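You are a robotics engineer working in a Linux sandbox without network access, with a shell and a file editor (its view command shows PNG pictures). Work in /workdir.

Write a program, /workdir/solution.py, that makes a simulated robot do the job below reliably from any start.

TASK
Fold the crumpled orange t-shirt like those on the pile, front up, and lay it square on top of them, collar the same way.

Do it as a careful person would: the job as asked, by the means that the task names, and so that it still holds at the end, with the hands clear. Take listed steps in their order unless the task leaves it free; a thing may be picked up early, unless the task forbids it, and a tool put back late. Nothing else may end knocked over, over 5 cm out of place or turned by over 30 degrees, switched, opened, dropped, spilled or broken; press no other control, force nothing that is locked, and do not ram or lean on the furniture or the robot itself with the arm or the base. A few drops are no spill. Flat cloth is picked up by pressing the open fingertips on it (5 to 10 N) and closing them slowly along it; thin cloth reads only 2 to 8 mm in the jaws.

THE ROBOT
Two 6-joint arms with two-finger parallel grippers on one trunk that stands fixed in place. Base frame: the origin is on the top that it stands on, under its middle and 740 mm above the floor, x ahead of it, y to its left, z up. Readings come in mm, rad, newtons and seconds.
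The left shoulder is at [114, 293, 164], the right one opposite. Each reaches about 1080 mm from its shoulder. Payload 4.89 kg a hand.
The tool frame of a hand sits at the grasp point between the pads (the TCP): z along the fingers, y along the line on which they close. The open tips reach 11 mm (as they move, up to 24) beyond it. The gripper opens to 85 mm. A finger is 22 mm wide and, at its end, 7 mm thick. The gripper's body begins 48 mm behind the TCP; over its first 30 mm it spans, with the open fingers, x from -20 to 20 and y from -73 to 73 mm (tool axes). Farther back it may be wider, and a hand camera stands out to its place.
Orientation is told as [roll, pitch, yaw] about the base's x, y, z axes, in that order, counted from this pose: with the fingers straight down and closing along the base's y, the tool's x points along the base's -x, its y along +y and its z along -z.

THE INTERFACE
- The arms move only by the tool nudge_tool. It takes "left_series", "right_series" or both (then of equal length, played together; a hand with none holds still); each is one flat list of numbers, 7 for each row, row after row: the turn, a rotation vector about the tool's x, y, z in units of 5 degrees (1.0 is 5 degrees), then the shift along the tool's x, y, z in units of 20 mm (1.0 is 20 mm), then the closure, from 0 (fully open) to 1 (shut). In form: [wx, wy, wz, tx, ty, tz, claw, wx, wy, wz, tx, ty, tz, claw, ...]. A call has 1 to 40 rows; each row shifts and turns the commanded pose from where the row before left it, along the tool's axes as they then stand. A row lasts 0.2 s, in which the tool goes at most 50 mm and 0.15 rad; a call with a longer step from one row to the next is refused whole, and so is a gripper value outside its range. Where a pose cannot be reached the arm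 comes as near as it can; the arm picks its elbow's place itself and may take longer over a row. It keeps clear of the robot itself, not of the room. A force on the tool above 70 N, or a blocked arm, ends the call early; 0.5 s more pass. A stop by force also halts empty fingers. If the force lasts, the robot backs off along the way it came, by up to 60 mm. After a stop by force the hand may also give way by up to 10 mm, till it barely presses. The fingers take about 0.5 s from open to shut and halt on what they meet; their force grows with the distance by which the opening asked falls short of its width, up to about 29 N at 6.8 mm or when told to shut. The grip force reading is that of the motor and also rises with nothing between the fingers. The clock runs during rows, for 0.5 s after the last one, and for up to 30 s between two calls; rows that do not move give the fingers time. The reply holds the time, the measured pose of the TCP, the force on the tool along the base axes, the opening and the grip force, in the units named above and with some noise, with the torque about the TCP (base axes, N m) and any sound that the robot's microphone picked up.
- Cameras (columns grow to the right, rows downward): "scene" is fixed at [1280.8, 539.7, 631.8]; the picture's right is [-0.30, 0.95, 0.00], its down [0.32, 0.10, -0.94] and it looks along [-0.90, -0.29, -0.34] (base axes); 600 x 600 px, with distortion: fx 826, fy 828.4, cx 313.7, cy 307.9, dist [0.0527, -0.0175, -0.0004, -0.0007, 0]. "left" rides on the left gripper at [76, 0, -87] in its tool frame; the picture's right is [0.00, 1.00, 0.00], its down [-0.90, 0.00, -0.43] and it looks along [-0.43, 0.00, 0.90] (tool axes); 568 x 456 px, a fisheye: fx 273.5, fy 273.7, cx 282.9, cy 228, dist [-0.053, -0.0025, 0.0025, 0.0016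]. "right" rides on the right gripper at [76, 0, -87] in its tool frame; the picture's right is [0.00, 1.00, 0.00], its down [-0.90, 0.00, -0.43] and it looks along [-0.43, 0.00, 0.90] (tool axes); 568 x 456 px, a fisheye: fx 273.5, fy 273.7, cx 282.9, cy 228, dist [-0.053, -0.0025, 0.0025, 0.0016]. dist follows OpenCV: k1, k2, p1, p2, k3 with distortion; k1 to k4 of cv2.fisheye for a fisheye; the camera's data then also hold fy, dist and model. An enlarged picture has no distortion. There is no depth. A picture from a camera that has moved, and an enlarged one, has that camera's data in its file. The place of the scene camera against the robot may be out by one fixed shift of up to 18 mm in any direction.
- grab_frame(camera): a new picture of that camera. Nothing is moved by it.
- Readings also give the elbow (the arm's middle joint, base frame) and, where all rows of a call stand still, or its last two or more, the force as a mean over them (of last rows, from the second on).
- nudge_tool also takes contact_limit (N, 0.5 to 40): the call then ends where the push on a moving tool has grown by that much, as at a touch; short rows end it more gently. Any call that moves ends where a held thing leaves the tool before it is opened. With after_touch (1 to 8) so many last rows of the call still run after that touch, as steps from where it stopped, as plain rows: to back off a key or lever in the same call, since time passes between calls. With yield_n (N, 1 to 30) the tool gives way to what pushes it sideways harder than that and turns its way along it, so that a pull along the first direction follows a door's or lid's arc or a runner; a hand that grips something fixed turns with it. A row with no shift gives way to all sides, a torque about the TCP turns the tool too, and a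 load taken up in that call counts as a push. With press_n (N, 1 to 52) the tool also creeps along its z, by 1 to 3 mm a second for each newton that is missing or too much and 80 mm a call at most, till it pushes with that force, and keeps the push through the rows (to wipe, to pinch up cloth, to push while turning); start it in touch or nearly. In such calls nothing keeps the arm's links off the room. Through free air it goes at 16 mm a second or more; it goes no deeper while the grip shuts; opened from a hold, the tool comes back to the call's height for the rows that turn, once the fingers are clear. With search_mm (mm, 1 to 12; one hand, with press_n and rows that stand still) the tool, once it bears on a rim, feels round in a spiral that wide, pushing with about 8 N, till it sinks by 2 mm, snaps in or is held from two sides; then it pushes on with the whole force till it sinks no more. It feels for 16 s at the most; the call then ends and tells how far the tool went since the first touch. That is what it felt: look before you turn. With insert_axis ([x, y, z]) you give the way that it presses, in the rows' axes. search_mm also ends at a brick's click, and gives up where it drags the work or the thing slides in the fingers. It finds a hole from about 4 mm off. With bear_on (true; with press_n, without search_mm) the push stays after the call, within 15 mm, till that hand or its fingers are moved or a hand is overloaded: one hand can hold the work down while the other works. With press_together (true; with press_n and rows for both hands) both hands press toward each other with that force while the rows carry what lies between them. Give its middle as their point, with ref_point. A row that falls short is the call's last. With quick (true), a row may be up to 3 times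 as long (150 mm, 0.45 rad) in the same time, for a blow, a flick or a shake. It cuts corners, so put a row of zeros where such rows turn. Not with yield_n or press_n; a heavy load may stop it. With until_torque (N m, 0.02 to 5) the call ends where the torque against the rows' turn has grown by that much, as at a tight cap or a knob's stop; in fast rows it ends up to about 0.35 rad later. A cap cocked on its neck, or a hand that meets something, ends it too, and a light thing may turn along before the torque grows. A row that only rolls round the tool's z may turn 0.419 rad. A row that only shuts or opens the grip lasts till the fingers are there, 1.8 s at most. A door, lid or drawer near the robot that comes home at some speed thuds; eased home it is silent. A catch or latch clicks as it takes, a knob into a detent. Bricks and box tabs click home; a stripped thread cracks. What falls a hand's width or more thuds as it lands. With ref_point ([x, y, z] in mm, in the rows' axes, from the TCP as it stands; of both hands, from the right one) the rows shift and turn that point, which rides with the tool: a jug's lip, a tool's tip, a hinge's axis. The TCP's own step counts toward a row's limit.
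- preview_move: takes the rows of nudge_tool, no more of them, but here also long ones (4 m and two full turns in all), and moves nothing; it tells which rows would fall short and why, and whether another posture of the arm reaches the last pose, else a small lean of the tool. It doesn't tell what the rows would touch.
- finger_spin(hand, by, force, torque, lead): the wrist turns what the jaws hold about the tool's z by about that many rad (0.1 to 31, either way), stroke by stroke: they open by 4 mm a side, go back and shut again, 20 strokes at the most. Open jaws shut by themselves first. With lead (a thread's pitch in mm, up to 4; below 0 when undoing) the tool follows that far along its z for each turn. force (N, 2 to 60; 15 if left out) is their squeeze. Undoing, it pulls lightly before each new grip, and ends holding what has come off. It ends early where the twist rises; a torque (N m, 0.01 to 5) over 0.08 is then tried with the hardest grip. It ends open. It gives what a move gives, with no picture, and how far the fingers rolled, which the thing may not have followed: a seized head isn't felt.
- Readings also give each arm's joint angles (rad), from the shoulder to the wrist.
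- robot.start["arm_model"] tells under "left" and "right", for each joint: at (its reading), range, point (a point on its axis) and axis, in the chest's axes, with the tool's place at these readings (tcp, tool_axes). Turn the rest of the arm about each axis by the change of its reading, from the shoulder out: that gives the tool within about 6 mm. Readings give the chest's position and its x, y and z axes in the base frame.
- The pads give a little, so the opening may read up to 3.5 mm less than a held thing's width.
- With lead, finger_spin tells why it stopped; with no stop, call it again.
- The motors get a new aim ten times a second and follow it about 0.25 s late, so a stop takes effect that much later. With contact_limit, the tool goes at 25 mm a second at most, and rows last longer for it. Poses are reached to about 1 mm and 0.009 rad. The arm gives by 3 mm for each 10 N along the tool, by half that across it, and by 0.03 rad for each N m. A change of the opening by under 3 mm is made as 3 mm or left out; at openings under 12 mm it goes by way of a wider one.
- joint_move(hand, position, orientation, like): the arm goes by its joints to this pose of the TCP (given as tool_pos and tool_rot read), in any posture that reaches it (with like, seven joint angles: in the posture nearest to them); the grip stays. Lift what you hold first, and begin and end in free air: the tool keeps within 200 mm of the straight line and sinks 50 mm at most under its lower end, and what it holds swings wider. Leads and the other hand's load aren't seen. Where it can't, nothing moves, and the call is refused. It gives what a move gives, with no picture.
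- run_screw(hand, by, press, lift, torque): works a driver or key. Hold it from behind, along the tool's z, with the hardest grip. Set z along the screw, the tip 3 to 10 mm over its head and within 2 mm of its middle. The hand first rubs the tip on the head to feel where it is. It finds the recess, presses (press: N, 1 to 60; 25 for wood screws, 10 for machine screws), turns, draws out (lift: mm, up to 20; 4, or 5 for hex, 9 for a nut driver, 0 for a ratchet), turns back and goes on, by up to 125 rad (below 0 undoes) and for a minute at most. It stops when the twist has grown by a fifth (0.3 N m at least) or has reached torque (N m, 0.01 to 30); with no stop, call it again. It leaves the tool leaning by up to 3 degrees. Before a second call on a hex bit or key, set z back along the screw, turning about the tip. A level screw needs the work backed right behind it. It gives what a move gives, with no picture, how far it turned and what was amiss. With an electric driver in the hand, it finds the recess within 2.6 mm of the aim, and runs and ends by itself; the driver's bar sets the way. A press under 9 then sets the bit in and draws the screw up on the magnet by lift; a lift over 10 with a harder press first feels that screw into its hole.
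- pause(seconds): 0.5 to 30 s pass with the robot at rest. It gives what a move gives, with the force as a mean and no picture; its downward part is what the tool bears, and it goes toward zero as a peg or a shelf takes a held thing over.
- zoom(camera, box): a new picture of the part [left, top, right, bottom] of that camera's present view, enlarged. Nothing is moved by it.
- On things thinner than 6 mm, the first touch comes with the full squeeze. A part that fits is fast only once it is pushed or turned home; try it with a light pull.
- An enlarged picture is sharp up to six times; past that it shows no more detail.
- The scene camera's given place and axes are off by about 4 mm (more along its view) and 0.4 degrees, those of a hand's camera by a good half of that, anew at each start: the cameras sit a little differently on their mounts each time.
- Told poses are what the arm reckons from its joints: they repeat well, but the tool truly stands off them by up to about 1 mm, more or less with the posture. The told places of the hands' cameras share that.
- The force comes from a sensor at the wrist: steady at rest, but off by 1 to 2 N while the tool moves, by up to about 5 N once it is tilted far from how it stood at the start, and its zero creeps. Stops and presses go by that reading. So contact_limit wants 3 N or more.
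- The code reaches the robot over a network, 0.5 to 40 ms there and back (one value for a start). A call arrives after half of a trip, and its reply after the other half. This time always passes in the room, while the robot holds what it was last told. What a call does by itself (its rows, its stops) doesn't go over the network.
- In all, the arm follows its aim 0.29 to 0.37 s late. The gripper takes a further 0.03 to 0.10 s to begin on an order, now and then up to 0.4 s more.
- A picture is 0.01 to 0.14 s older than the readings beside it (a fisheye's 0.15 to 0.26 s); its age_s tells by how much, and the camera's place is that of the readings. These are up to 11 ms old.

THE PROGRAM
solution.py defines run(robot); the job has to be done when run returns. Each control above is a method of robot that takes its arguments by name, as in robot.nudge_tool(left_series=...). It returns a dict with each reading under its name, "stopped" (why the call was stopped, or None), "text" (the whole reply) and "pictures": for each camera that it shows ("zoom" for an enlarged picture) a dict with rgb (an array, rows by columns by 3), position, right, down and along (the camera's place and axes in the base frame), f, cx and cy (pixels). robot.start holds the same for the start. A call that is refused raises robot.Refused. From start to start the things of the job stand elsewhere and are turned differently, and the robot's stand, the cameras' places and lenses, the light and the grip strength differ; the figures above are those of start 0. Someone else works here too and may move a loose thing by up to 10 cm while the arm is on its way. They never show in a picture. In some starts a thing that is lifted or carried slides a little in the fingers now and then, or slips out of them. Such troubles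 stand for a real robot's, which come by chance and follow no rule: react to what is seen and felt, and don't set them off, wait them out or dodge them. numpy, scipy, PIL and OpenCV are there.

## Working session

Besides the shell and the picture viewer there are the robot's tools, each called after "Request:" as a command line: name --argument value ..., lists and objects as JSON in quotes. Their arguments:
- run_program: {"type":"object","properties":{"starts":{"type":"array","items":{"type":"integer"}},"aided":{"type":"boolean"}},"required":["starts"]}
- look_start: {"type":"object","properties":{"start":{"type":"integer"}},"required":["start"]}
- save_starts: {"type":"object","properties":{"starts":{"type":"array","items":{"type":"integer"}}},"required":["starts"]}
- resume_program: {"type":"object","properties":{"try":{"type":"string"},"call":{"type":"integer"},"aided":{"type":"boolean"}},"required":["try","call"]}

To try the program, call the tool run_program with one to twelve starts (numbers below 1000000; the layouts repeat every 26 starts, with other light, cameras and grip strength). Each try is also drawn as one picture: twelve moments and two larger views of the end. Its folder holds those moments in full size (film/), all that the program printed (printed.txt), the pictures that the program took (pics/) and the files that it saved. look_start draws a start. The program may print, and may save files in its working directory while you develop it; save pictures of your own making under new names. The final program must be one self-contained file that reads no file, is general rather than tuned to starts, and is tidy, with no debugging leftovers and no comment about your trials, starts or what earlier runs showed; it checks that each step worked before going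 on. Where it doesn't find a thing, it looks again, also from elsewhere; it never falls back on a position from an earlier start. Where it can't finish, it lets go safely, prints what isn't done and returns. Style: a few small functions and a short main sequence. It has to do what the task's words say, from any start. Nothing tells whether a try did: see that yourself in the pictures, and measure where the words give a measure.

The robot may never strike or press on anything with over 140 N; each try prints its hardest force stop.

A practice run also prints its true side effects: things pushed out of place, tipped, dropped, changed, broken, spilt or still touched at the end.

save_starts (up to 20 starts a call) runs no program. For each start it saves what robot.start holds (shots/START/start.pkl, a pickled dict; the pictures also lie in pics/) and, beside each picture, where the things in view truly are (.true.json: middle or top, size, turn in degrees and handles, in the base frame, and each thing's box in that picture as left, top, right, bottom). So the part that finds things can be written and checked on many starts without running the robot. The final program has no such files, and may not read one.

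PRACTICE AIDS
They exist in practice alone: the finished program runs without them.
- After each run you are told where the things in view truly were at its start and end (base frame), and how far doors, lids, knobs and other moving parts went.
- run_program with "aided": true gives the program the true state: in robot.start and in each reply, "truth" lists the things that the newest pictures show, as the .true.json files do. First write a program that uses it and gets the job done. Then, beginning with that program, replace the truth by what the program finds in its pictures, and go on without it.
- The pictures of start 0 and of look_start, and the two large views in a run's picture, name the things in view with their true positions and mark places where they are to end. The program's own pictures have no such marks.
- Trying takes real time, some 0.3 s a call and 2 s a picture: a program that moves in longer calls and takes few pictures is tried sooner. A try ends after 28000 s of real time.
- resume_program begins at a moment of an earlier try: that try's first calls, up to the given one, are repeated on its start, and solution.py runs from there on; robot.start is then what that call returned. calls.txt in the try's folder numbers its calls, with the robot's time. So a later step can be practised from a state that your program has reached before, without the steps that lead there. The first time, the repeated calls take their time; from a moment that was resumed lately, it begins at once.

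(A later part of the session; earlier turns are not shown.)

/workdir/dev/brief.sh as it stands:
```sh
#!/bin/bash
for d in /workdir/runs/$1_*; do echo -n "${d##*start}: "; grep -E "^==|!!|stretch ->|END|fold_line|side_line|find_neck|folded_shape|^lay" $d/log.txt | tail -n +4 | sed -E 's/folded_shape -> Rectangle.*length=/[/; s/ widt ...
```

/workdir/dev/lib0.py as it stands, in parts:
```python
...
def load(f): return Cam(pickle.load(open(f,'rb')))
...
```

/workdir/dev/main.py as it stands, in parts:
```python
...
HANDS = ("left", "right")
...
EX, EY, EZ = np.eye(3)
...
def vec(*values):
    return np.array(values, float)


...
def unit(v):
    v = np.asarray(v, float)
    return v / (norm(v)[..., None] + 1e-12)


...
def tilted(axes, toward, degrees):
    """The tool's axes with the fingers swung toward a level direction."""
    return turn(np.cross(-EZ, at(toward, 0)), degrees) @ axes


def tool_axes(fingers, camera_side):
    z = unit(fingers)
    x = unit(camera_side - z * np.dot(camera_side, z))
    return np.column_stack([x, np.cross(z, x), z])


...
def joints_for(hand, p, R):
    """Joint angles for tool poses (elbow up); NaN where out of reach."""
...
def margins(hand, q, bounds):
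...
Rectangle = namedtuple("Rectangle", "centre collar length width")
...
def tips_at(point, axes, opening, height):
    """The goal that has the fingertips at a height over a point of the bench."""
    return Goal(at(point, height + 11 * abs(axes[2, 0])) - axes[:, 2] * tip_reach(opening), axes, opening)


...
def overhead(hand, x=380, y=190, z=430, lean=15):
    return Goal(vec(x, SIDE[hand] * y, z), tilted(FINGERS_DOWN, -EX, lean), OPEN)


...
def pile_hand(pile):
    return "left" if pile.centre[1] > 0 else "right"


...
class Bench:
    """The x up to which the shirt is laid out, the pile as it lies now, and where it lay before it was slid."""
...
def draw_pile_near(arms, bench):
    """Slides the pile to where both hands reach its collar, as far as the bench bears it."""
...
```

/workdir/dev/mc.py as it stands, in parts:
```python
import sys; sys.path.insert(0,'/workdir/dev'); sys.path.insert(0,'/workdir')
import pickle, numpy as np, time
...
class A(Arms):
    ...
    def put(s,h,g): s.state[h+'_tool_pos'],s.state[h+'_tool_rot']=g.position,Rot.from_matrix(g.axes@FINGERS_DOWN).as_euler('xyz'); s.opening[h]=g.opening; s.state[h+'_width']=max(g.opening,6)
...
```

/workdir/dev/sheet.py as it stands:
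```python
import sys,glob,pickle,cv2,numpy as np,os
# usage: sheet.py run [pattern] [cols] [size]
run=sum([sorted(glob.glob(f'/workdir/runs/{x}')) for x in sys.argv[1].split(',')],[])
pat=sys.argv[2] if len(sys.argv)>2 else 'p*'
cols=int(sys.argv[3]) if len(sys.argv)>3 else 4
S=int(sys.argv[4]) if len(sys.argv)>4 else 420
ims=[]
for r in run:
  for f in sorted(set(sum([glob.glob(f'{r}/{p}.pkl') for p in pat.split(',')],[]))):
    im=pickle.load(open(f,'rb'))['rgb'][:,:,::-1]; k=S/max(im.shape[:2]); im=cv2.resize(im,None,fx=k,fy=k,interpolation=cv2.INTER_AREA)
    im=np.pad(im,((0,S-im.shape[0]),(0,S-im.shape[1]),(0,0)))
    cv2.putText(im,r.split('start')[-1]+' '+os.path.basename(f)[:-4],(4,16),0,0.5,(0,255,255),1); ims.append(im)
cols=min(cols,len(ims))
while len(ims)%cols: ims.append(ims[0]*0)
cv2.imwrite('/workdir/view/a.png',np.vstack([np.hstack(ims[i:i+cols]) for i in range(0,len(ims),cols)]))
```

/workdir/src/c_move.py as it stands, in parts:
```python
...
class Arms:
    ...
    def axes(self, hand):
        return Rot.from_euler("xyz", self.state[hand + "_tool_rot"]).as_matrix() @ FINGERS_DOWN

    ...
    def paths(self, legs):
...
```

```bash
cd /workdir && bash dev/brief.sh 027 1500
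```

```text
101: spread_di; 797.1;lay_yoke;take_shou; (([304., 82.]), (142), (4.1)); !! the shoulders do not lie open;spread_di; 825.6;lay_yoke;take_shou; (([ 320., -234.]), (-166), (4.4)); !! the shoulders do not lie open;spread_di; 821.4;lay_yoke;take_shou; (([268., 88.]), (140), (2.2)); 636.3;lay_open;take_side; side_line; 629.7;lay_open;take_side; side_line; 596.3;lay_open;take_side; side_line; 631.4;lay_open;take_side; fold_line; 640.4;fold_side;take_cros; [675.7,259.2);fold_half;draw_pile; [353.9,275.9);push_pile; !! a move was stopped: stopped in row 23 (right hand): the force on t;clear_up;push_pile; !! the pile is not back in its place;finish;inspect;END 270.9;

78: spread_di; 805.2;lay_yoke;take_shou; (([218., -78.]), (-148), (2.1)); 636.9;lay_open;take_side; fold_line; 648.4;fold_side;take_cros; [685.8,257.9);fold_half;draw_pile; [353.6,282.1);push_pile; [353.4,282.0);take_pack; [346.2,298.0);lay_on_pi;push_pile;pull_stra;lies_squa;pat_smoot;clear_up;push_pile;finish;inspect;END 205.1;

79: spread_di; 791.5;lay_yoke;take_shou; (([226., -90.]), (-146), (4.4)); 638.3;lay_open;take_side; fold_line; 647.1;fold_side;take_cros; [659.6,255.9);fold_half;draw_pile; [351.7,279.9);push_pile; [354.2,279.7);take_pack; [355.7,274.1);lay_on_pi;push_pile;pull_stra;lies_squa;pat_smoot;clear_up;push_pile;finish;inspect;END 194.2;

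80: spread_di; 794.4;lay_yoke;take_shou; (([232., -58.]), (-150), (2.0)); 624.4;lay_open; !! forced before take_side;pick_up;spread_di; 823.4;lay_yoke;take_shou; (([206., -26.]), (170), (7.5)); !! the shoulders do not lie open;spread_di; 827.8;lay_yoke;take_shou; (([296., -20.]), (-142), (1.3)); 599.3;lay_open;take_side; side_line; 639.6;lay_open;take_side; fold_line; 712.0;fold_side;take_cros; [728.5,275.1); !! a fold did not come out square;pick_up;spread_di; 753.6;lay_yoke;take_shou; (([384., 74.]), (158), (7.3)); !! the shoulders do not lie open;clear_up;put_down;finish;END 264.7;

82: spread_di; 792.9;lay_yoke;take_shou; (([ 210., -142.]), (-138), (4.5)); !! the shoulders do not lie open;spread_di; 823.7;lay_yoke;take_shou; (([184., 58.]), (156), (4.7)); 512.7; !! the shirt's side is not held by its ends;spread_di; 827.4;lay_yoke;take_shou; (([ 196., -144.]), (-170), (7.2)); 494.8; !! the shirt's side is not held by its ends;spread_di; 518.8;spread_di;clear_up;put_down; !! a place is out of reach; !! a place is out of reach; !! a place is out of reach; !! a place is out of reach; !! an arm has no room for a move ('left', 'fore', -14, '5/14', array(;finish;END 237.9;

85: spread_di; 806.3;lay_yoke;take_shou; (([240., -54.]), (-146), (1.7)); 618.4;lay_open;take_side; fold_line; 643.1;fold_side;take_cros; [665.4,257.3);fold_half; !! forced before draw_pile_near;pick_up;spread_di; 786.5;lay_yoke;take_shou; (([256., -58.]), (-164), (4.8)); 581.4;lay_open;take_side; side_line; 706.8;lay_open;take_side; side_line; 587.0;lay_open;take_side; side_line; 705.3;lay_open;take_side; side_line; 715.9;clear_up;put_down;finish;END 267.9;

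86: spread_di; 794.6;lay_yoke;take_shou; (([ 206., -106.]), (-150), (3.4)); 636.5;lay_open;take_side; fold_line; 642.4;fold_side; !! forced before take_cross_fold;pick_up;spread_di; 753.4;lay_yoke;take_shou; (([332., 266.]), (162), (4.5)); !! the shoulders do not lie open;spread_di; 811.6;lay_yoke;take_shou; (([ 316., -198.]), (-162), (4.8)); !! the shoulders do not lie open;spread_di; 821.6;lay_yoke;take_shou; (([320., 134.]), (164), (5.3)); !! the shoulders do not lie open;spread_di; 820.5;lay_yoke;take_shou; (([290., -36.]), (-154), (5.0)); !! the shoulders do not lie open;clear_up;put_down;finish;END 248.9;

87: spread_di; 791.6;lay_yoke;take_shou; (([230., -54.]), (-148), (1.7)); 610.3;lay_open;take_side; fold_line; 643.6;fold_side;take_cros; [672.7,256.6);fold_half;draw_pile; [350.0,277.2);push_pile; [358.6,278.0);take_pack; [346.5,289.4);lay_on_pi;push_pile;pull_stra; !! forced before lies_square;pick_up;spread_di; 656.3; 803.7;lay_yoke;take_shou; (([ 308., -246.]), (-170), (3.9)); !! the shoulders do not lie open;spread_di; 817.0;lay_yoke;take_shou; (([270., 24.]), (146), (1.2)); 608.2;lay_open;take_side; side_line; 634.2;lay_open;take_side; fold_line; 649.8;fold_side;take_cros; [667.1,256.7);fold_half;draw_pile; [349.5,277.1);push_pile; !! a move was stopped: stopped in row 18 (left hand): the force on th;clear_up;push_pile;finish;inspect;END 372.6;

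89: spread_di; 682.1; 822.8;lay_yoke;take_shou; (([260., 0.]), (156), (1.9)); !! the shoulders do not lie open;spread_di;spread_di;spread_di;spread_di;spread_di;clear_up;put_down; !! a place is out of reach; !! a place is out of reach; !! a place is out of reach; !! a place is out of reach; !! an arm has no room for a move ('right', 'fore', -13, '5/14', array;finish;END 246.1;

90: spread_di; 801.3;lay_yoke;take_shou; (([224., -60.]), (-148), (1.7)); 609.6;lay_open;take_side; fold_line; 646.3;fold_side;take_cros; [669.8,258.1);fold_half;draw_pile; [351.4,278.1);push_pile; [350.5,278.4);take_pack; [360.7,281.8);lay_on_pi;push_pile; !! the pile's end does not show;pick_up;spread_di; !! an arm fell short;spread_di;spread_di;spread_di;spread_di;spread_di;clear_up;put_down; !! a place is out of reach; !! a place is out of reach; !! a place is out of reach; !! a place is out of reach; !! an arm has no room for a move ('left', 'fore', -12, '5/14', array(;finish;inspect; !! a move was stopped: stopped in row 4 (right hand): the force on th;END 250.6;

92: spread_di; 798.7;lay_yoke;take_shou; (([234., -76.]), (-148), (4.1)); 620.2;lay_open;take_side; fold_line; 644.2;fold_side;take_cros; [672.1,255.0);fold_half;draw_pile; [351.7,278.3);push_pile; [351.8,279.7);take_pack; [353.3,286.6);lay_on_pi;push_pile;pull_stra;lies_squa;pat_smoot;clear_up;push_pile;finish;inspect;END 197.7;

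97: spread_di; 811.1;lay_yoke;take_shou; (([224., -56.]), (-146), (3.2)); 623.0;lay_open;take_side; fold_line; 651.3;fold_side;take_cros; [665.9,261.2);fold_half;draw_pile; [353.3,281.2);push_pile; [371.2,280.9);take_pack; [368.1,283.2);lay_on_pi;push_pile;pull_stra;lies_squa;pat_smoot;clear_up;push_pile;finish;inspect;END 195.8;
```

```bash
cd /workdir && sed -n '172p' runs/027_start87/calls.txt | cut -c1-400; sed -n 245,253p runs/027_start87/log.txt | cut -c1-250; sed -n 180,189p runs/027_start101/log.txt | cut -c1-250; ls runs/027_start87/film runs/027_start87/pics | head -40
cat > /tmp/t1.py <<'E'
import sys; sys.path.insert(0,'/workdir/dev')
from mc import *
class B(A):
    def play(s,paths,o):
        for h,P in paths.items():
            for i,g in enumerate(P):
                q=joints_for(h,g.position,g.axes); m=margins(h,q,s.bounds); k=min(m,key=lambda k:m[k][0])
                print(i+1,g.position,g.axes[:,2],g.axes[:,0],'tip',(g.position+11*g.axes[:,2])[2].round(1),k,m[k].round(),q[0])
for y,edge,c,col,L in ((674,465,vec(272,669),vec(-1,-.03),349.5),(674,465,vec(263,674),vec(-1,0),350),(-675,430,vec(139,-675),vec(1,0),354)):
    a=B(R); a.bounds=[-255,900] if y>0 else [-550,660]; a.state=dict(a.state); a.log=[]
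    for h in HANDS: a.put(h,overhead(h))
    p=Rectangle(c,unit(col),L,278); b=Bench(edge,p,None); h=pile_hand(p)
    a.put(h,overhead(h,x=max(c[0]+140,340),y=abs(c[1]),z=440))
    main.locate_pile=lambda a,p:p
    draw_pile_near(a,b); print()
E
python /tmp/t1.py
```

```text
172 363.0 s nudge_tool
  #168 mv25 t=353.2 r=4778 L[ 359 -141   34] F[0.7 2.8 8.4] w6.8 R[ 164 -133   34] F[0.3 2.4 7.2] w4.8 
  #169 mv7 t=355.3 r=4796 L[ 389 -142  123] F[1.2 0.2 0. ] w40.5 R[ 184 -135  128] F[-0.1 -0.5 -0.6] w40.8 
== draw_pile_near
  #170 mv15 t=358.9 r=4799 L[411 669 440] F[ 0.8  0.  -0.3] w85.2 
  #171 p44 left [[223, 147, 3], [332, 139, 4], [199, 87, 25], [329, 94, 16], [263, 202, 2]] 38.0
  folded_shape -> Rectangle(centre=([283. , 668.9]), collar=([-1. , -0.1]), length=349.5, width=277.1)
== push_pile
  #172 mv28 t=363.0 r=4804 L[ 54 674  30] F[ 1.4 -0.2  0.1] w85.2 stopped in row 18 (left hand): the force on the tool passed its limit at 70 N (the reading
  !! a move was stopped: stopped in row 18 (left hand): the force on the tool passed its limit at 70 N (the readings are from after the stop); the commanded pose is now the measured one
== fold_half
  #123 mv25 t=249.9 r=3694 L[ 355 -127   33] F[0.7 2.5 6.7] w6.4 R[ 164 -122   32] F[1.  2.8 4.2] w3.2 
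  #124 mv7 t=252.0 r=3724 L[ 385 -128  123] F[ 0.2 -0.1 -1.9] w40.4 R[ 184 -122  129] F[0.4 0.9 1.2] w40.4 
== draw_pile_near
  #125 mv12 t=255.1 r=3727 R[ 343 -671  440] F[0.7 0.5 0.8] w85.2 
  #126 p33 right
  folded_shape -> Rectangle(centre=([ 139., -672.]), collar=([1., 0.]), length=353.9, width=275.9)
== push_pile
  #127 mv31 t=260.4 r=3737 R[  34 -679   30] F[-2.4 -1.1  2.1] w86.8 stopped in row 23 (right hand): the force on the tool passed its limit at 70 N (the readin
  !! a move was stopped: stopped in row 23 (right hand): the force on the tool passed its limit at 70 N (the readings are from after the stop); the commanded pose is now the measured one
runs/027_start87/film:
00_0s.png
01_25s.png
02_52s.png
03_70s.png
04_91s.png
05_116s.png
06_154s.png
07_184s.png
08_218s.png
09_259s.png
10_328s.png
11_373s.png

runs/027_start87/pics:
000_left.json
000_left.png
000_right.json
000_right.png
000_scene.json
000_scene.png
003_left.json
003_left.png
004_right.json
004_right.png
006_left.json
006_left.png
007_right.json
007_right.png
010_left.json
010_left.png
011_right.json
011_right.png
013_left.json
013_left.png
014_right.json
014_right.png
023_left.json
023_left.png
025_left.json
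1 [379.19 695.78 413.81] [-0.29  0.02 -0.96] [-0.91 -0.31  0.27] tip 403.3 fore [61.] [-0.89 -0.07  1.45  1.21  1.81 -0.56]
2 [343.34 717.28 387.12] [-0.32  0.04 -0.95] [-0.77 -0.59  0.23] tip 376.7 fore [65.] [-0.97 -0.11  1.57  1.3   1.86 -0.32]
3 [305.21 733.1  360.09] [-0.36  0.06 -0.93] [-0.56 -0.81  0.16] tip 349.8 fore [72.] [-1.04 -0.15  1.68  1.39  1.91 -0.07]
4 [265.59 742.97 332.88] [-0.39  0.07 -0.92] [-0.29 -0.95  0.06] tip 322.8 fore [70.] [-1.11 -0.19  1.8   1.48  1.96  0.17]
5 [225.34 746.71 305.65] [-0.44  0.07 -0.9 ] [-0.01 -1.   -0.07] tip 295.8 fore [69.] [-1.18 -0.24  1.92  1.57  2.01  0.42]
6 [185.31 744.27 278.56] [-0.48  0.06 -0.88] [ 0.26 -0.94 -0.21] tip 268.9 fore [67.] [-1.26 -0.28  2.03  1.66  2.07  0.66]
7 [146.38 735.71 251.77] [-0.52  0.05 -0.85] [ 0.5  -0.79 -0.35] tip 242.4 fore [64.] [-1.33 -0.32  2.15  1.75  2.12  0.91]
8 [109.41 721.23 225.43] [-0.56  0.04 -0.83] [ 0.67 -0.56 -0.48] tip 216.4 fore [61.] [-1.4  -0.36  2.27  1.83  2.17  1.15]
9 [ 75.22 701.13 199.7 ] [-0.6   0.01 -0.8 ] [ 0.76 -0.28 -0.58] tip 190.9 fore [58.] [-1.47 -0.4   2.38  1.92  2.22  1.4 ]
10 [ 44.6  675.84 174.71] [-0.64 -0.02 -0.77] [ 0.77  0.02 -0.64] tip 166.3 fore [56.] [-1.55 -0.44  2.5   2.01  2.27  1.64]
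11 [ 44.6  675.84 141.38] [-0.64 -0.02 -0.77] [ 0.77  0.02 -0.64] tip 133.0 fore [56.] [-1.55 -0.37  2.57  2.15  2.27  1.64]
12 [ 44.6  675.84 108.05] [-0.64 -0.02 -0.77] [ 0.77  0.02 -0.64] tip 99.6 fore [56.] [-1.55 -0.28  2.62  2.3   2.27  1.64]
13 [ 44.6  675.84  74.71] [-0.64 -0.02 -0.77] [ 0.77  0.02 -0.64] tip 66.3 foot [40.] [-1.55 -0.15  2.67  2.48  2.27  1.64]
14 [ 44.6  675.84  56.05] [-0.64 -0.02 -0.77] [ 0.77  0.02 -0.64] tip 47.6 foot [31.] [-1.55 -0.06  2.7   2.59  2.27  1.64]
15 [ 44.6  675.84  37.38] [-0.64 -0.02 -0.77] [ 0.77  0.02 -0.64] tip 29.0 foot [24.] [-1.55  0.03  2.72  2.7   2.27  1.64]
16 [ 44.6  675.84  18.71] [-0.64 -0.02 -0.77] [ 0.77  0.02 -0.64] tip 10.3 table [12.] [-1.55  0.13  2.73  2.82  2.27  1.64]
17 [ 63.05 676.01  18.71] [-0.64 -0.02 -0.77] [ 0.77  0.02 -0.64] tip 10.3 table [12.] [-1.48  0.12  2.7   2.72  2.26  1.73]
18 [ 81.51 676.18  18.71] [-0.64 -0.02 -0.77] [ 0.77  0.02 -0.64] tip 10.3 table [12.] [-1.41  0.11  2.67  2.63  2.25  1.81]
19 [ 99.26 676.33  18.43] [-0.57 -0.02 -0.82] [ 0.82  0.02 -0.57] tip 9.4 table [23.] [-1.41  0.06  2.66  2.59  2.17  1.8 ]
20 [117.   676.47  18.14] [-0.5  -0.01 -0.87] [ 0.87  0.03 -0.5 ] tip 8.6 table [34.] [-1.41  0.02  2.65  2.57  2.08  1.79]
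21 [134.67 676.62  17.64] [-0.42 -0.01 -0.91] [ 0.91  0.03 -0.42] tip 7.7 table [44.] [-1.41 -0.01  2.65  2.55  2.    1.78]
22 [152.34 676.76  17.14] [-0.34 -0.01 -0.94] [ 0.94  0.03 -0.34] tip 6.8 foot [51.] [-1.42 -0.04  2.65  2.54  1.91  1.76]
23 [169.96 676.91  16.44] [-0.26 -0.01 -0.97] [ 0.97  0.03 -0.26] tip 5.8 foot [50.] [-1.43 -0.06  2.65  2.54  1.83  1.75]
24 [187.58 677.05  15.73] [-0.17 -0.01 -0.98] [ 0.98  0.03 -0.17] tip 4.9 foot [49.] [-1.44 -0.07  2.65  2.55  1.74  1.74]
25 [172.59 676.6   23.73] [-0.17 -0.01 -0.98] [ 0.98  0.03 -0.17] tip 12.9 foot [45.] [-1.49 -0.13  2.66  2.51  1.74  1.68]
26 [172.59 676.6   69.73] [-0.17 -0.01 -0.98] [ 0.98  0.03 -0.17] tip 58.9 foot [72.] [-1.49 -0.3   2.59  2.28  1.74  1.68]
27 [172.59 676.6  115.73] [-0.17 -0.01 -0.98] [ 0.98  0.03 -0.17] tip 104.9 fore [77.] [-1.49 -0.41  2.51  2.08  1.74  1.68]
28 [172.59 676.6  161.73] [-0.17 -0.01 -0.98] [ 0.98  0.03 -0.17] tip 150.9 fore [77.] [-1.49 -0.48  2.42  1.91  1.74  1.68]

1 [335.29 712.88 409.28] [-0.21 -0.07 -0.97] [-0.98  0.01  0.21] tip 398.6 fore [67.] [-1.06 -0.12  1.5   1.21  1.72 -1.05]
2 [266.98 734.57 375.71] [-0.15 -0.12 -0.98] [-0.99  0.01  0.15] tip 364.9 fore [77.] [-1.28 -0.21  1.65  1.28  1.68 -1.27]
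3 [202.29 740.92 339.45] [-0.07 -0.15 -0.99] [-1.    0.    0.07] tip 328.6 fore [81.] [-1.5  -0.29  1.81  1.36  1.63 -1.49]
4 [144.51 734.78 300.7 ] [ 0.01 -0.15 -0.99] [-1.   -0.   -0.01] tip 289.8 fore [83.] [-1.72 -0.38  1.96  1.43  1.59 -1.72]
5 [ 95.72 719.65 259.67] [ 0.08 -0.12 -0.99] [-1.   -0.01 -0.08] tip 248.8 fore [84.] [-1.94 -0.46  2.11  1.51  1.54 -1.94]
6 [ 56.77 699.21 216.6 ] [ 0.14 -0.07 -0.99] [-0.99 -0.01 -0.14] tip 205.7 fore [85.] [-2.16 -0.55  2.27  1.59  1.5  -2.16]
7 [ 27.27 677.   171.73] [ 0.17 -0.   -0.98] [-0.98  0.   -0.17] tip 160.9 upper [72.] [-2.38 -0.63  2.42  1.66  1.45 -2.39]
8 [ 27.27 677.   138.4 ] [ 0.17  0.   -0.98] [-0.98  0.   -0.17] tip 127.6 upper [62.] [-2.38 -0.6   2.5   1.77  1.45 -2.39]
9 [ 27.27 677.   105.07] [ 0.17  0.   -0.98] [-0.98  0.   -0.17] tip 94.2 upper [59.] [-2.38 -0.54  2.57  1.9   1.45 -2.39]
10 [ 27.27 677.    71.73] [ 0.17  0.   -0.98] [-0.98  0.   -0.17] tip 60.9 foot [55.] [-2.38 -0.47  2.64  2.04  1.45 -2.39]
11 [ 27.27 677.    53.07] [ 0.17  0.   -0.98] [-0.98  0.   -0.17] tip 42.2 foot [41.] [-2.38 -0.41  2.67  2.13  1.45 -2.39]
12 [ 27.27 677.    34.4 ] [ 0.17  0.   -0.98] [-0.98  0.   -0.17] tip 23.6 foot [28.] [-2.38 -0.34  2.71  2.24  1.45 -2.39]
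13 [ 27.27 677.    15.73] [ 0.17  0.   -0.98] [-0.98  0.   -0.17] tip 4.9 foot [16.] [-2.38 -0.26  2.74  2.35  1.45 -2.39]
14 [ 46.89 677.    15.73] [ 0.17  0.   -0.98] [-0.98  0.   -0.17] tip 4.9 foot [11.] [-2.32 -0.28  2.75  2.35  1.44 -2.32]
15 [ 66.52 677.    15.73] [ 0.17  0.   -0.98] [-0.98  0.   -0.17] tip 4.9 foot [7.] [-2.25 -0.29  2.76  2.36  1.44 -2.26]
16 [ 81.84 677.    16.54] [-0.06  0.   -1.  ] [-1.    0.    0.06] tip 5.6 foot [1.] [-1.97 -0.25  2.77  2.55  1.62 -1.98]
17 [ 97.16 677.    17.34] [-0.29  0.   -0.96] [-0.96  0.    0.29] tip 6.8 foot [14.] [-1.68 -0.12  2.74  2.65  1.86 -1.68]
18 [112.49 677.    18.14] [-0.5   0.   -0.87] [-0.87  0.    0.5 ] tip 8.6 foot [42.] [-1.42  0.02  2.67  2.61  2.09 -1.4 ]
19 [131.33 677.    17.64] [-0.42  0.   -0.91] [-0.91  0.    0.42] tip 7.7 foot [45.] [-1.42 -0.01  2.66  2.58  2.   -1.41]
20 [150.16 677.    17.14] [-0.34  0.   -0.94] [-0.94  0.    0.34] tip 6.8 foot [47.] [-1.43 -0.04  2.66  2.56  1.92 -1.42]
21 [168.95 677.    16.44] [-0.26  0.   -0.97] [-0.97  0.    0.26] tip 5.8 foot [48.] [-1.43 -0.06  2.65  2.55  1.83 -1.43]
22 [187.73 677.    15.73] [-0.17  0.   -0.98] [-0.98  0.    0.17] tip 4.9 foot [48.] [-1.44 -0.08  2.65  2.55  1.74 -1.44]
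23 [172.73 677.    23.73] [-0.17  0.   -0.98] [-0.98  0.    0.17] tip 12.9 foot [44.] [-1.49 -0.13  2.66  2.52  1.74 -1.49]
24 [172.73 677.    69.73] [-0.17  0.   -0.98] [-0.98  0.    0.17] tip 58.9 foot [71.] [-1.49 -0.3   2.6   2.29  1.74 -1.49]
25 [172.73 677.   115.73] [-0.17  0.   -0.98] [-0.98  0.    0.17] tip 104.9 fore [77.] [-1.49 -0.41  2.51  2.09  1.74 -1.49]
26 [172.73 677.   161.73] [-0.17  0.   -0.98] [-0.98  0.    0.17] tip 150.9 fore [77.] [-1.49 -0.49  2.42  1.92  1.74 -1.49]

1 [ 284.48 -720.69  403.4 ] [-0.22  0.12 -0.97] [-0.97 -0.02  0.22] tip 392.7 fore [68.] [-1.18 -0.17  1.55  1.18  1.73 -1.18]
2 [ 221.93 -752.26  367.34] [-0.15  0.21 -0.97] [-0.99 -0.03  0.15] tip 356.7 fore [79.] [-1.41 -0.18  1.64  1.22  1.68 -1.41]
3 [ 156.34 -768.95  332.05] [-0.05  0.28 -0.96] [-1.   -0.02  0.04] tip 321.5 fore [81.] [-1.64 -0.19  1.73  1.26  1.63 -1.64]
4 [  91.62 -771.22  297.74] [ 0.08  0.31 -0.95] [-1.   -0.   -0.08] tip 287.3 fore [83.] [-1.86 -0.19  1.82  1.3   1.58 -1.88]
5 [  31.21 -760.55  264.6 ] [ 0.21  0.29 -0.93] [-0.98  0.02 -0.21] tip 254.3 fore [84.] [-2.09 -0.2   1.91  1.34  1.53 -2.11]
6 [ -22.18 -739.31  232.84] [ 0.33  0.23 -0.91] [-0.94  0.03 -0.33] tip 222.8 fore [86.] [-2.31 -0.21  2.    1.38  1.48 -2.34]
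7 [ -66.81 -710.42  202.63] [ 0.43  0.13 -0.89] [-0.9   0.02 -0.43] tip 192.8 fore [87.] [-2.54 -0.21  2.09  1.42  1.43 -2.58]
8 [-101.99 -677.    174.14] [ 0.5   0.   -0.87] [-0.87 -0.   -0.5 ] tip 164.6 joint [59.] [-2.76 -0.22  2.18  1.46  1.38 -2.81]
9 [-101.99 -677.    140.81] [ 0.5   0.   -0.87] [-0.87  0.   -0.5 ] tip 131.3 joint [59.] [-2.76 -0.18  2.24  1.57  1.38 -2.81]
10 [-101.99 -677.    107.47] [ 0.5   0.   -0.87] [-0.87  0.   -0.5 ] tip 97.9 joint [59.] [-2.76 -0.13  2.3   1.68  1.38 -2.81]
11 [-101.99 -677.     74.14] [ 0.5   0.   -0.87] [-0.87  0.   -0.5 ] tip 64.6 joint [59.] [-2.76 -0.06  2.35  1.79  1.38 -2.81]
12 [-101.99 -677.     55.47] [ 0.5   0.   -0.87] [-0.87  0.   -0.5 ] tip 45.9 joint [59.] [-2.76 -0.02  2.37  1.86  1.38 -2.81]
13 [-101.99 -677.     36.81] [ 0.5   0.   -0.87] [-0.87  0.   -0.5 ] tip 27.3 table [53.] [-2.76  0.03  2.4   1.93  1.38 -2.81]
14 [-101.99 -677.     18.14] [ 0.5   0.   -0.87] [-0.87  0.   -0.5 ] tip 8.6 table [34.] [-2.76  0.08  2.42  2.    1.38 -2.81]
15 [ -81.52 -677.     18.14] [ 0.5   0.   -0.87] [-0.87  0.   -0.5 ] tip 8.6 table [34.] [-2.74  0.04  2.45  2.01  1.37 -2.79]
16 [ -61.05 -677.     18.14] [ 0.5   0.   -0.87] [-0.87  0.   -0.5 ] tip 8.6 table [34.] [-2.72  0.01  2.49  2.02  1.36 -2.77]
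17 [ -40.57 -677.     18.14] [ 0.5   0.   -0.87] [-0.87  0.   -0.5 ] tip 8.6 table [34.] [-2.69 -0.02  2.53  2.03  1.35 -2.74]
18 [ -20.1  -677.     18.14] [ 0.5   0.   -0.87] [-0.87  0.   -0.5 ] tip 8.6 table [34.] [-2.66 -0.06  2.56  2.03  1.34 -2.71]
19 [   0.37 -677.     18.14] [ 0.5   0.   -0.87] [-0.87  0.   -0.5 ] tip 8.6 table [34.] [-2.62 -0.09  2.59  2.04  1.32 -2.68]
20 [  20.84 -677.     18.14] [ 0.5   0.   -0.87] [-0.87  0.   -0.5 ] tip 8.6 table [34.] [-2.59 -0.13  2.62  2.04  1.3  -2.65]
21 [  41.31 -677.     18.14] [ 0.5   0.   -0.87] [-0.87  0.   -0.5 ] tip 8.6 table [34.] [-2.54 -0.16  2.65  2.05  1.29 -2.61]
22 [  61.78 -677.     18.14] [ 0.5   0.   -0.87] [-0.87  0.   -0.5 ] tip 8.6 table [34.] [-2.5  -0.19  2.68  2.06  1.27 -2.57]
23 [  82.25 -677.     18.14] [ 0.5   0.   -0.87] [-0.87  0.   -0.5 ] tip 8.6 foot [30.] [-2.45 -0.21  2.7   2.07  1.24 -2.52]
24 [ 100.1  -677.     18.14] [ 0.26  0.   -0.97] [-0.97  0.   -0.26] tip 7.5 foot [8.] [-2.2  -0.31  2.76  2.29  1.36 -2.22]
25 [ 117.95 -677.     18.14] [ 0.  0. -1.] [-1.  0. -0.] tip 7.1 foot [7.] [-1.88 -0.25  2.76  2.51  1.57 -1.88]
26 [ 135.79 -677.     18.14] [-0.26  0.   -0.97] [-0.97  0.    0.26] tip 7.5 foot [30.] [-1.55 -0.11  2.7   2.59  1.83 -1.55]
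27 [ 153.64 -677.     18.14] [-0.5   0.   -0.87] [-0.87  0.    0.5 ] tip 8.6 fore [35.] [-1.29  0.05  2.59  2.49  2.07 -1.25]
28 [ 138.64 -677.     26.14] [-0.5   0.   -0.87] [-0.87  0.    0.5 ] tip 16.6 fore [37.] [-1.33  0.01  2.61  2.49  2.08 -1.3 ]
29 [ 138.64 -677.     72.14] [-0.5   0.   -0.87] [-0.87  0.    0.5 ] tip 62.6 fore [37.] [-1.33 -0.16  2.56  2.26  2.08 -1.3 ]
30 [ 138.64 -677.    118.14] [-0.5   0.   -0.87] [-0.87  0.    0.5 ] tip 108.6 fore [37.] [-1.33 -0.28  2.49  2.07  2.08 -1.3 ]
31 [ 138.64 -677.    164.14] [-0.5   0.   -0.87] [-0.87  0.    0.5 ] tip 154.6 fore [37.] [-1.33 -0.37  2.4   1.89  2.08 -1.3 ]
```

```bash
cd /workdir && cat > /tmp/t2.py <<'E'
import sys; sys.path.insert(0,'/workdir/dev')
from mc import *
for name,y,x0,x1,bounds in (('A465',677,27,190,[-255,900]),('A465b',676,45,175,[-255,900]),('A365',677,-72,85,[-255,900]),('A410',724,-27,130,[-255,900]),('A315',724,-120,35,[-255,900]),('B',677,-102,153,[-550,660]),('B',690,-102,153,[-550,660])):
    print(name,y)
    for cam in (-1,1):
        out=[]
        for t in (0,10,-10,20,-20,30,-30):
            ax=tilted(tool_axes(-EZ,cam*EX),EX,t)
            P=np.array([tips_at(vec(x,y),ax,85,z).position for x in np.linspace(x0,x1,15) for z in (4,150)])
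            q=joints_for('left',P,[ax]*len(P)); m={k:np.nan_to_num(v,nan=-999).min() for k,v in margins('left',q,bounds).items()}; k=min(m,key=m.get)
            out.append(f'{t}:{k}{m[k]:.0f}')
        print('  cam',cam,*out)
E
python /tmp/t2.py; grep -h -A1 "== push_pile" runs/026_*/log.txt | grep "#" | cut -c1-120 | head -40
```

```text
A465 677
  cam -1 0:foot-1 10:foot3 -10:foot-7 20:foot3 -20:foot-8 30:foot2 -30:foot-3
  cam 1 0:foot-1 10:foot3 -10:foot-7 20:foot3 -20:foot-8 30:foot2 -30:foot-3
A465b 676
  cam -1 0:foot-2 10:foot3 -10:foot-6 20:foot3 -20:foot-4 30:foot3 -30:foot4
  cam 1 0:foot-2 10:foot3 -10:foot-6 20:foot3 -20:foot-4 30:foot3 -30:foot4
A365 677
  cam -1 0:foot-1 10:foot5 -10:foot-7 20:foot16 -20:foot-16 30:back9 -30:foot-23
  cam 1 0:foot-1 10:foot5 -10:foot-7 20:foot16 -20:foot-16 30:back9 -30:foot-23
A410 724
  cam -1 0:foot44 10:foot47 -10:foot40 20:foot49 -20:foot34 30:table34 -30:foot31
  cam 1 0:foot44 10:foot47 -10:foot40 20:foot49 -20:foot34 30:table48 -30:foot31
A315 724
  cam -1 0:back17 10:back-2 -10:back38 20:back-17 -20:foot34 30:back-39 -30:foot28
  cam 1 0:foot45 10:back43 -10:foot40 20:back1 -20:foot34 30:back-39 -30:foot28
B 677
  cam -1 0:foot-1 10:foot3 -10:foot-7 20:foot4 -20:foot-16 30:foot9 -30:foot-23
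  cam 1 0:foot-1 10:foot3 -10:foot-7 20:foot4 -20:foot-16 30:foot9 -30:foot-23
B 690
  cam -1 0:foot11 10:foot15 -10:foot6 20:foot15 -20:foot-2 30:foot20 -30:foot-9
  cam 1 0:foot11 10:foot15 -10:foot6 20:foot15 -20:foot-2 30:foot20 -30:foot-9
  #58 mv27 t=118.4 r=1850 L[158 734 160] F[-0.4 -0.4  0.1] w84.8 
  #71 mv35 t=155.7 r=2462 L[452 717 160] F[-0.1 -0.2  0.3] w85.2 
  #74 mv25 t=164.7 r=2505 L[417 728 160] F[-0.3 -0.5  0. ] w85.2 
  #58 mv26 t=119.6 r=1849 L[172 676 161] F[ 0.1  0.2 -0.1] w85.1 
  #71 mv34 t=155.4 r=2540 L[482 679 160] F[ 0.2 -0.1  0.7] w85.1 
  #58 mv25 t=113.7 r=1818 L[180 677 164] F[-0.3  0.8  0.9] w84.8 
  #71 mv35 t=147.4 r=2478 L[486 666 160] F[-0.1 -0.3 -0.1] w84.0 
  #58 mv27 t=119.6 r=1987 L[158 729 161] F[ 0.2 -0.3 -0.1] w85.2 
  #71 mv34 t=154.2 r=2584 L[459 722 161] F[-0.4 -0.3 -0.3] w84.0 
  #86 mv27 t=191.0 r=2959 L[418 724 160] F[ 0.4  0.1 -0.3] w85.2 
  #58 mv27 t=120.6 r=1939 L[158 730 160] F[-0.1  0.8  0.2] w85.0 
  #71 mv34 t=156.4 r=2637 L[458 718 160] F[ 0.   0.9 -0.2] w85.0 
  #81 mv27 t=183.5 r=2926 L[416 722 160] F[-0.7  0.3  0. ] w85.0 
  #58 mv30 t=117.6 r=1952 L[113 678 164] F[-0.5  0.1 -0.1] w84.8 
  #71 mv29 t=155.1 r=2579 L[498 651 160] F[0.  0.5 0.3] w83.5 
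  #96 mv24 t=206.5 r=3046 L[384 656 160] F[0.1 0.3 0.2] w85.1 
  #58 mv26 t=116.4 r=1928 L[173 677 161] F[ 0.2  0.4 -0.2] w85.3 
  #71 mv34 t=151.3 r=2555 L[483 681 161] F[ 0.3  0.4 -0.6] w84.8 
  #58 mv27 t=122.1 r=1909 L[158 728 159] F[ 0.6  0.2 -0.2] w85.3 
  #71 mv34 t=158.1 r=2593 L[460 717 159] F[ 0.1  0.2 -0.5] w83.6 
  #81 mv27 t=185.9 r=2925 L[420 720 160] F[ 0.1 -0.2  0. ] w84.7 
  #58 mv27 t=114.0 r=1906 L[159 727 160] F[0.5 0.2 0. ] w85.2 
  #71 mv35 t=148.5 r=2543 L[460 722 160] F[ 0.3 -0.5 -0.2] w85.2 
  #81 mv27 t=174.3 r=2847 L[421 729 160] F[ 0.1 -0.8 -0.1] w85.2 
```

```bash
cd /workdir && python dev/sheet.py '027_start101' 'p33*,p34*,p35*,p36*,p37*,p38*' 3 500
```

```text
(no output)
```

View /workdir/view/a.png

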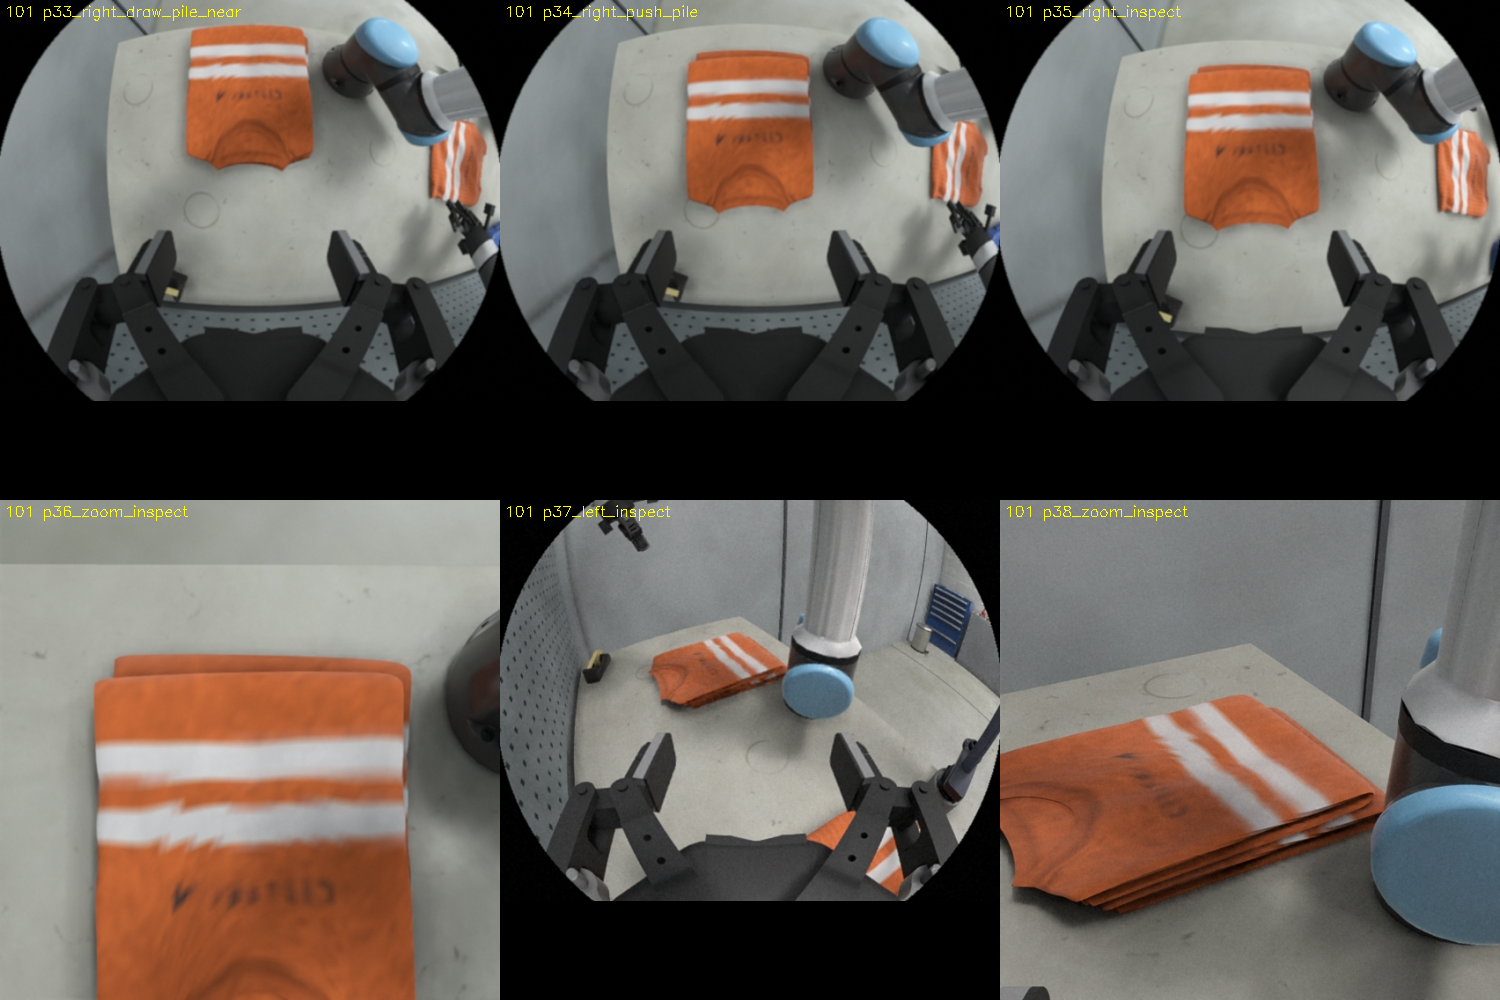

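```bash
cd /workdir && cat > /tmp/t3.py <<'E'
import json,glob,numpy as np
for k in range(26):
    T=json.load(open(f'/workdir/shots/{k}/pics/000_scene.true.json'))['things']
    t=T[0]; print(k,[round(x) for x in t['centre']],t.get('yaw'),np.array(t.get('own_corners',t['corners']))[:,:2].round().astype(int).tolist(),[(x['name'],[round(v) for v in x['centre']]) for x in T[1:] if 'folded' not in x['name']])
E
python /tmp/t3.py; grep -A12 "== pick_up" runs/027_start89/log.txt | cut -c1-200 | head -14;  grep -A12 "== pick_up" runs/027_start101/log.txt | cut -c1-200 | head -14; ls runs/027_start89/*.pkl | head -30
```

```text
0 [235, 122, 41] None [[269, 109], [349, 159], [225, 181], [313, -5]] []
1 [245, 20, 41] None [[281, 12], [353, 74], [227, 77], [342, -94]] []
2 [240, 94, 41] None [[271, 73], [359, 106], [243, 153], [290, -47]] []
3 [200, 87, 41] None [[233, 69], [317, 111], [197, 146], [264, -48]] []
4 [155, 52, 41] None [[189, 37], [271, 83], [148, 111], [227, -79]] []
5 [260, 139, 41] None [[286, 112], [379, 126], [275, 196], [279, -10]] []
6 [183, 59, 41] None [[220, 59], [276, 134], [153, 111], [301, -32]] []
7 [218, 92, 41] None [[248, 70], [338, 98], [224, 151], [260, -51]] []
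8 [185, 113, 41] None [[220, 103], [295, 160], [170, 171], [274, -7]] []
9 [267, 93, 41] None [[299, 74], [386, 113], [267, 153], [326, -44]] []
10 [196, -7, 41] None [[232, -17], [306, 43], [180, 50], [289, -124]] []
11 [187, -9, 41] None [[149, -10], [96, -87], [218, -59], [65, 78]] [('lunch box lid', [552, 390, 67]), ('lunch box', [555, 390, 22])]
12 [208, 132, 41] None [[243, 122], [318, 180], [192, 190], [298, 13]] []
13 [199, 74, 41] None [[234, 64], [309, 121], [184, 132], [288, -46]] []
14 [178, 135, 41] None [[212, 122], [292, 172], [168, 194], [256, 8]] []
15 [186, 147, 41] None [[222, 137], [295, 197], [170, 204], [280, 30]] []
16 [232, 70, 41] None [[263, 50], [351, 85], [233, 129], [285, -70]] []
17 [225, 95, 41] None [[259, 79], [341, 126], [219, 154], [296, -36]] []
18 [210, 135, 41] None [[241, 114], [330, 145], [214, 194], [258, -7]] []
19 [158, -2, 41] None [[184, -28], [277, -11], [171, 56], [181, -149]] []
20 [269, 92, 41] None [[306, 89], [368, 160], [243, 146], [380, -7]] []
21 [203, 68, 41] None [[241, 69], [294, 146], [172, 118], [325, -19]] []
22 [234, 149, 41] None [[265, 128], [354, 160], [238, 208], [283, 8]] []
23 [189, 17, 41] None [[154, 30], [75, -23], [200, -41], [107, 142]] [('lunch box lid', [552, 390, 67])]
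24 [285, 78, 41] None [[319, 62], [402, 108], [279, 137], [356, -54]] []
25 [242, 87, 41] None [[273, 66], [361, 101], [244, 146], [294, -53]] []
== pick_up
  #11 mv9 t=9.9 r=27 L[379 190 430] F[ 0.8  0.2 -0.3] w85.1 R[ 382 -190  429] F[ 1.5 -0.3 -0.3] w85.1 
  #12 p06 left [[149, -10, 2], [96, -87, 2], [218, -59, 1], [65, 78, 1], [197, -11, 3]] 126.0
  #13 p07 right
  #14 mv4 t=11.9 r=34 L[451 500 420] F[0.3 0.1 0. ] w85.1 
  #15 mv10 t=14.7 r=59 R[ 182 -135   23] F[0.1 0.  0.6] w60.0 
  #16 mv6 t=16.6 r=103 R[ 182 -134   27] F[0.  0.1 6.5] w7.6 
  pick_up -> right
== spread_diagonal
  #17 mv4 t=18.1 r=159 R[ 180 -135  178] F[ 0.4  0.4 -0.9] w7.2 
  #18 mv31 t=25.1 r=308 L[462  28 336] F[-0.1 -1.8 -1.5] w85.1 R[ 320 -165 1020] F[-3.3  2.4 -4.1] w6.8 
  #19 mv2 t=26.2 r=326 L[461  28 333] F[-0.1 -2.3 -1.4] w85.1 
  #20 p08 left [[269, -114, 607], [383, -205, 928], [392, -211, 642], [398, -82, 392], [314, -109, 496]] 1051.0
== pick_up
  #11 mv9 t=10.1 r=27 L[381 190 429] F[ 0.1  0.1 -0.6] w85.2 R[ 379 -190  429] F[1.1 0.4 1.2] w85.2 
  #12 p06 left [[154, 30, 2], [75, -23, 2], [200, -42, 1], [107, 142, 1], [197, 11, 3]] 125.0
  #13 p07 right
  #14 mv4 t=12.1 r=33 R[ 451 -500  421] F[0.3 0.3 0.3] w85.2 
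  #15 mv9 t=14.5 r=42 L[120 149  24] F[0.2 0.  0.3] w60.4 
  #16 mv6 t=17.1 r=91 L[122 149  25] F[ 0.1 -0.1  0.6] w4.8 
  pick_up -> left
== spread_diagonal
  #17 mv4 t=18.6 r=129 L[122 149 180] F[ 0.2  0.1 -0.9] w4.8 
  #18 mv31 t=25.5 r=260 L[ 322  166 1019] F[-0.1  0.6 -1.8] w4.4 R[462 -29 333] F[2.  2.3 0.6] w85.2 
  #19 mv2 t=26.6 r=273 R[463 -28 334] F[ 0.9  2.7 -0.1] w85.2 
  #20 p08 right
runs/027_start89/p00_left_survey.pkl
runs/027_start89/p01_right_survey.pkl
runs/027_start89/p02_left_survey.pkl
runs/027_start89/p03_right_survey.pkl
runs/027_start89/p04_left_survey.pkl
runs/027_start89/p05_right_survey.pkl
runs/027_start89/p06_left_pick_up.pkl
runs/027_start89/p07_right_pick_up.pkl
runs/027_start89/p08_left_spread_diagonal.pkl
runs/027_start89/p09_left_spread_diagonal.pkl
runs/027_start89/p10_left_spread_diagonal.pkl
runs/027_start89/p11_right_spread_diagonal.pkl
runs/027_start89/p12_right_spread_diagonal.pkl
runs/027_start89/p13_right_spread_diagonal.pkl
runs/027_start89/p14_left_take_shoulder.pkl
runs/027_start89/p15_left_spread_diagonal.pkl
runs/027_start89/p16_left_spread_diagonal.pkl
runs/027_start89/p17_left_spread_diagonal.pkl
runs/027_start89/p18_left_spread_diagonal.pkl
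runs/027_start89/p19_left_spread_diagonal.pkl
runs/027_start89/p20_left_spread_diagonal.pkl
runs/027_start89/p21_left_spread_diagonal.pkl
runs/027_start89/p22_left_spread_diagonal.pkl
runs/027_start89/p23_left_spread_diagonal.pkl
runs/027_start89/p24_left_spread_diagonal.pkl
runs/027_start89/p25_left_spread_diagonal.pkl
runs/027_start89/p26_left_spread_diagonal.pkl
runs/027_start89/p27_left_spread_diagonal.pkl
runs/027_start89/p28_left_spread_diagonal.pkl
runs/027_start89/p29_left_spread_diagonal.pkl
```

```bash
cd /workdir && python dev/sheet.py '027_start89' 'p06*,p07*,p08*,p09*,p11*,p12*,p14*,p15*,p16*,p17*,p18*,p19*' 4 420; grep -E "lowest_corner|p1[5-9]" runs/027_start89/log.txt | cut -c1-200 | head -14
```

```text
  lowest_corner -> [404.1 -34.5 400.4]
  lowest_corner -> [382.1 -80.9 408.4]
  lowest_corner -> [250.9 116.7 260.8]
  lowest_corner -> [255.1 108.9 260.8]
  #50 p15 left [[346, -89, 592], [322, -183, 1032], [339, -137, 495], [291, -183, 231], [343, -206, 336]] 1040.0
  #52 p16 left [[355, -100, 591], [322, -183, 1032], [346, -148, 495], [292, -192, 231], [336, -218, 337]] 1040.0
  lowest_corner -> [ 184. -357.7 235.8]
  #54 p17 left [[336, -86, 593], [322, -183, 1032], [354, -135, 495], [287, -219, 236], [370, -184, 336]] 1040.0
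  #57 p18 left [[312, -100, 593], [322, -183, 1032], [345, -147, 495], [281, -227, 232], [327, -198, 336]] 1040.0
  #59 p19 left [[338, -100, 589], [322, -183, 1032], [340, -159, 494], [265, -182, 231], [304, -197, 336]] 1040.0
  lowest_corner -> [ 174.3 -364.4 231.8]
  lowest_corner -> [ 175.9 -364.7 223.6]
  lowest_corner -> [ 216.3 -364. 224.2]
  lowest_corner -> [ 185.6 -363.8 236.2]
```

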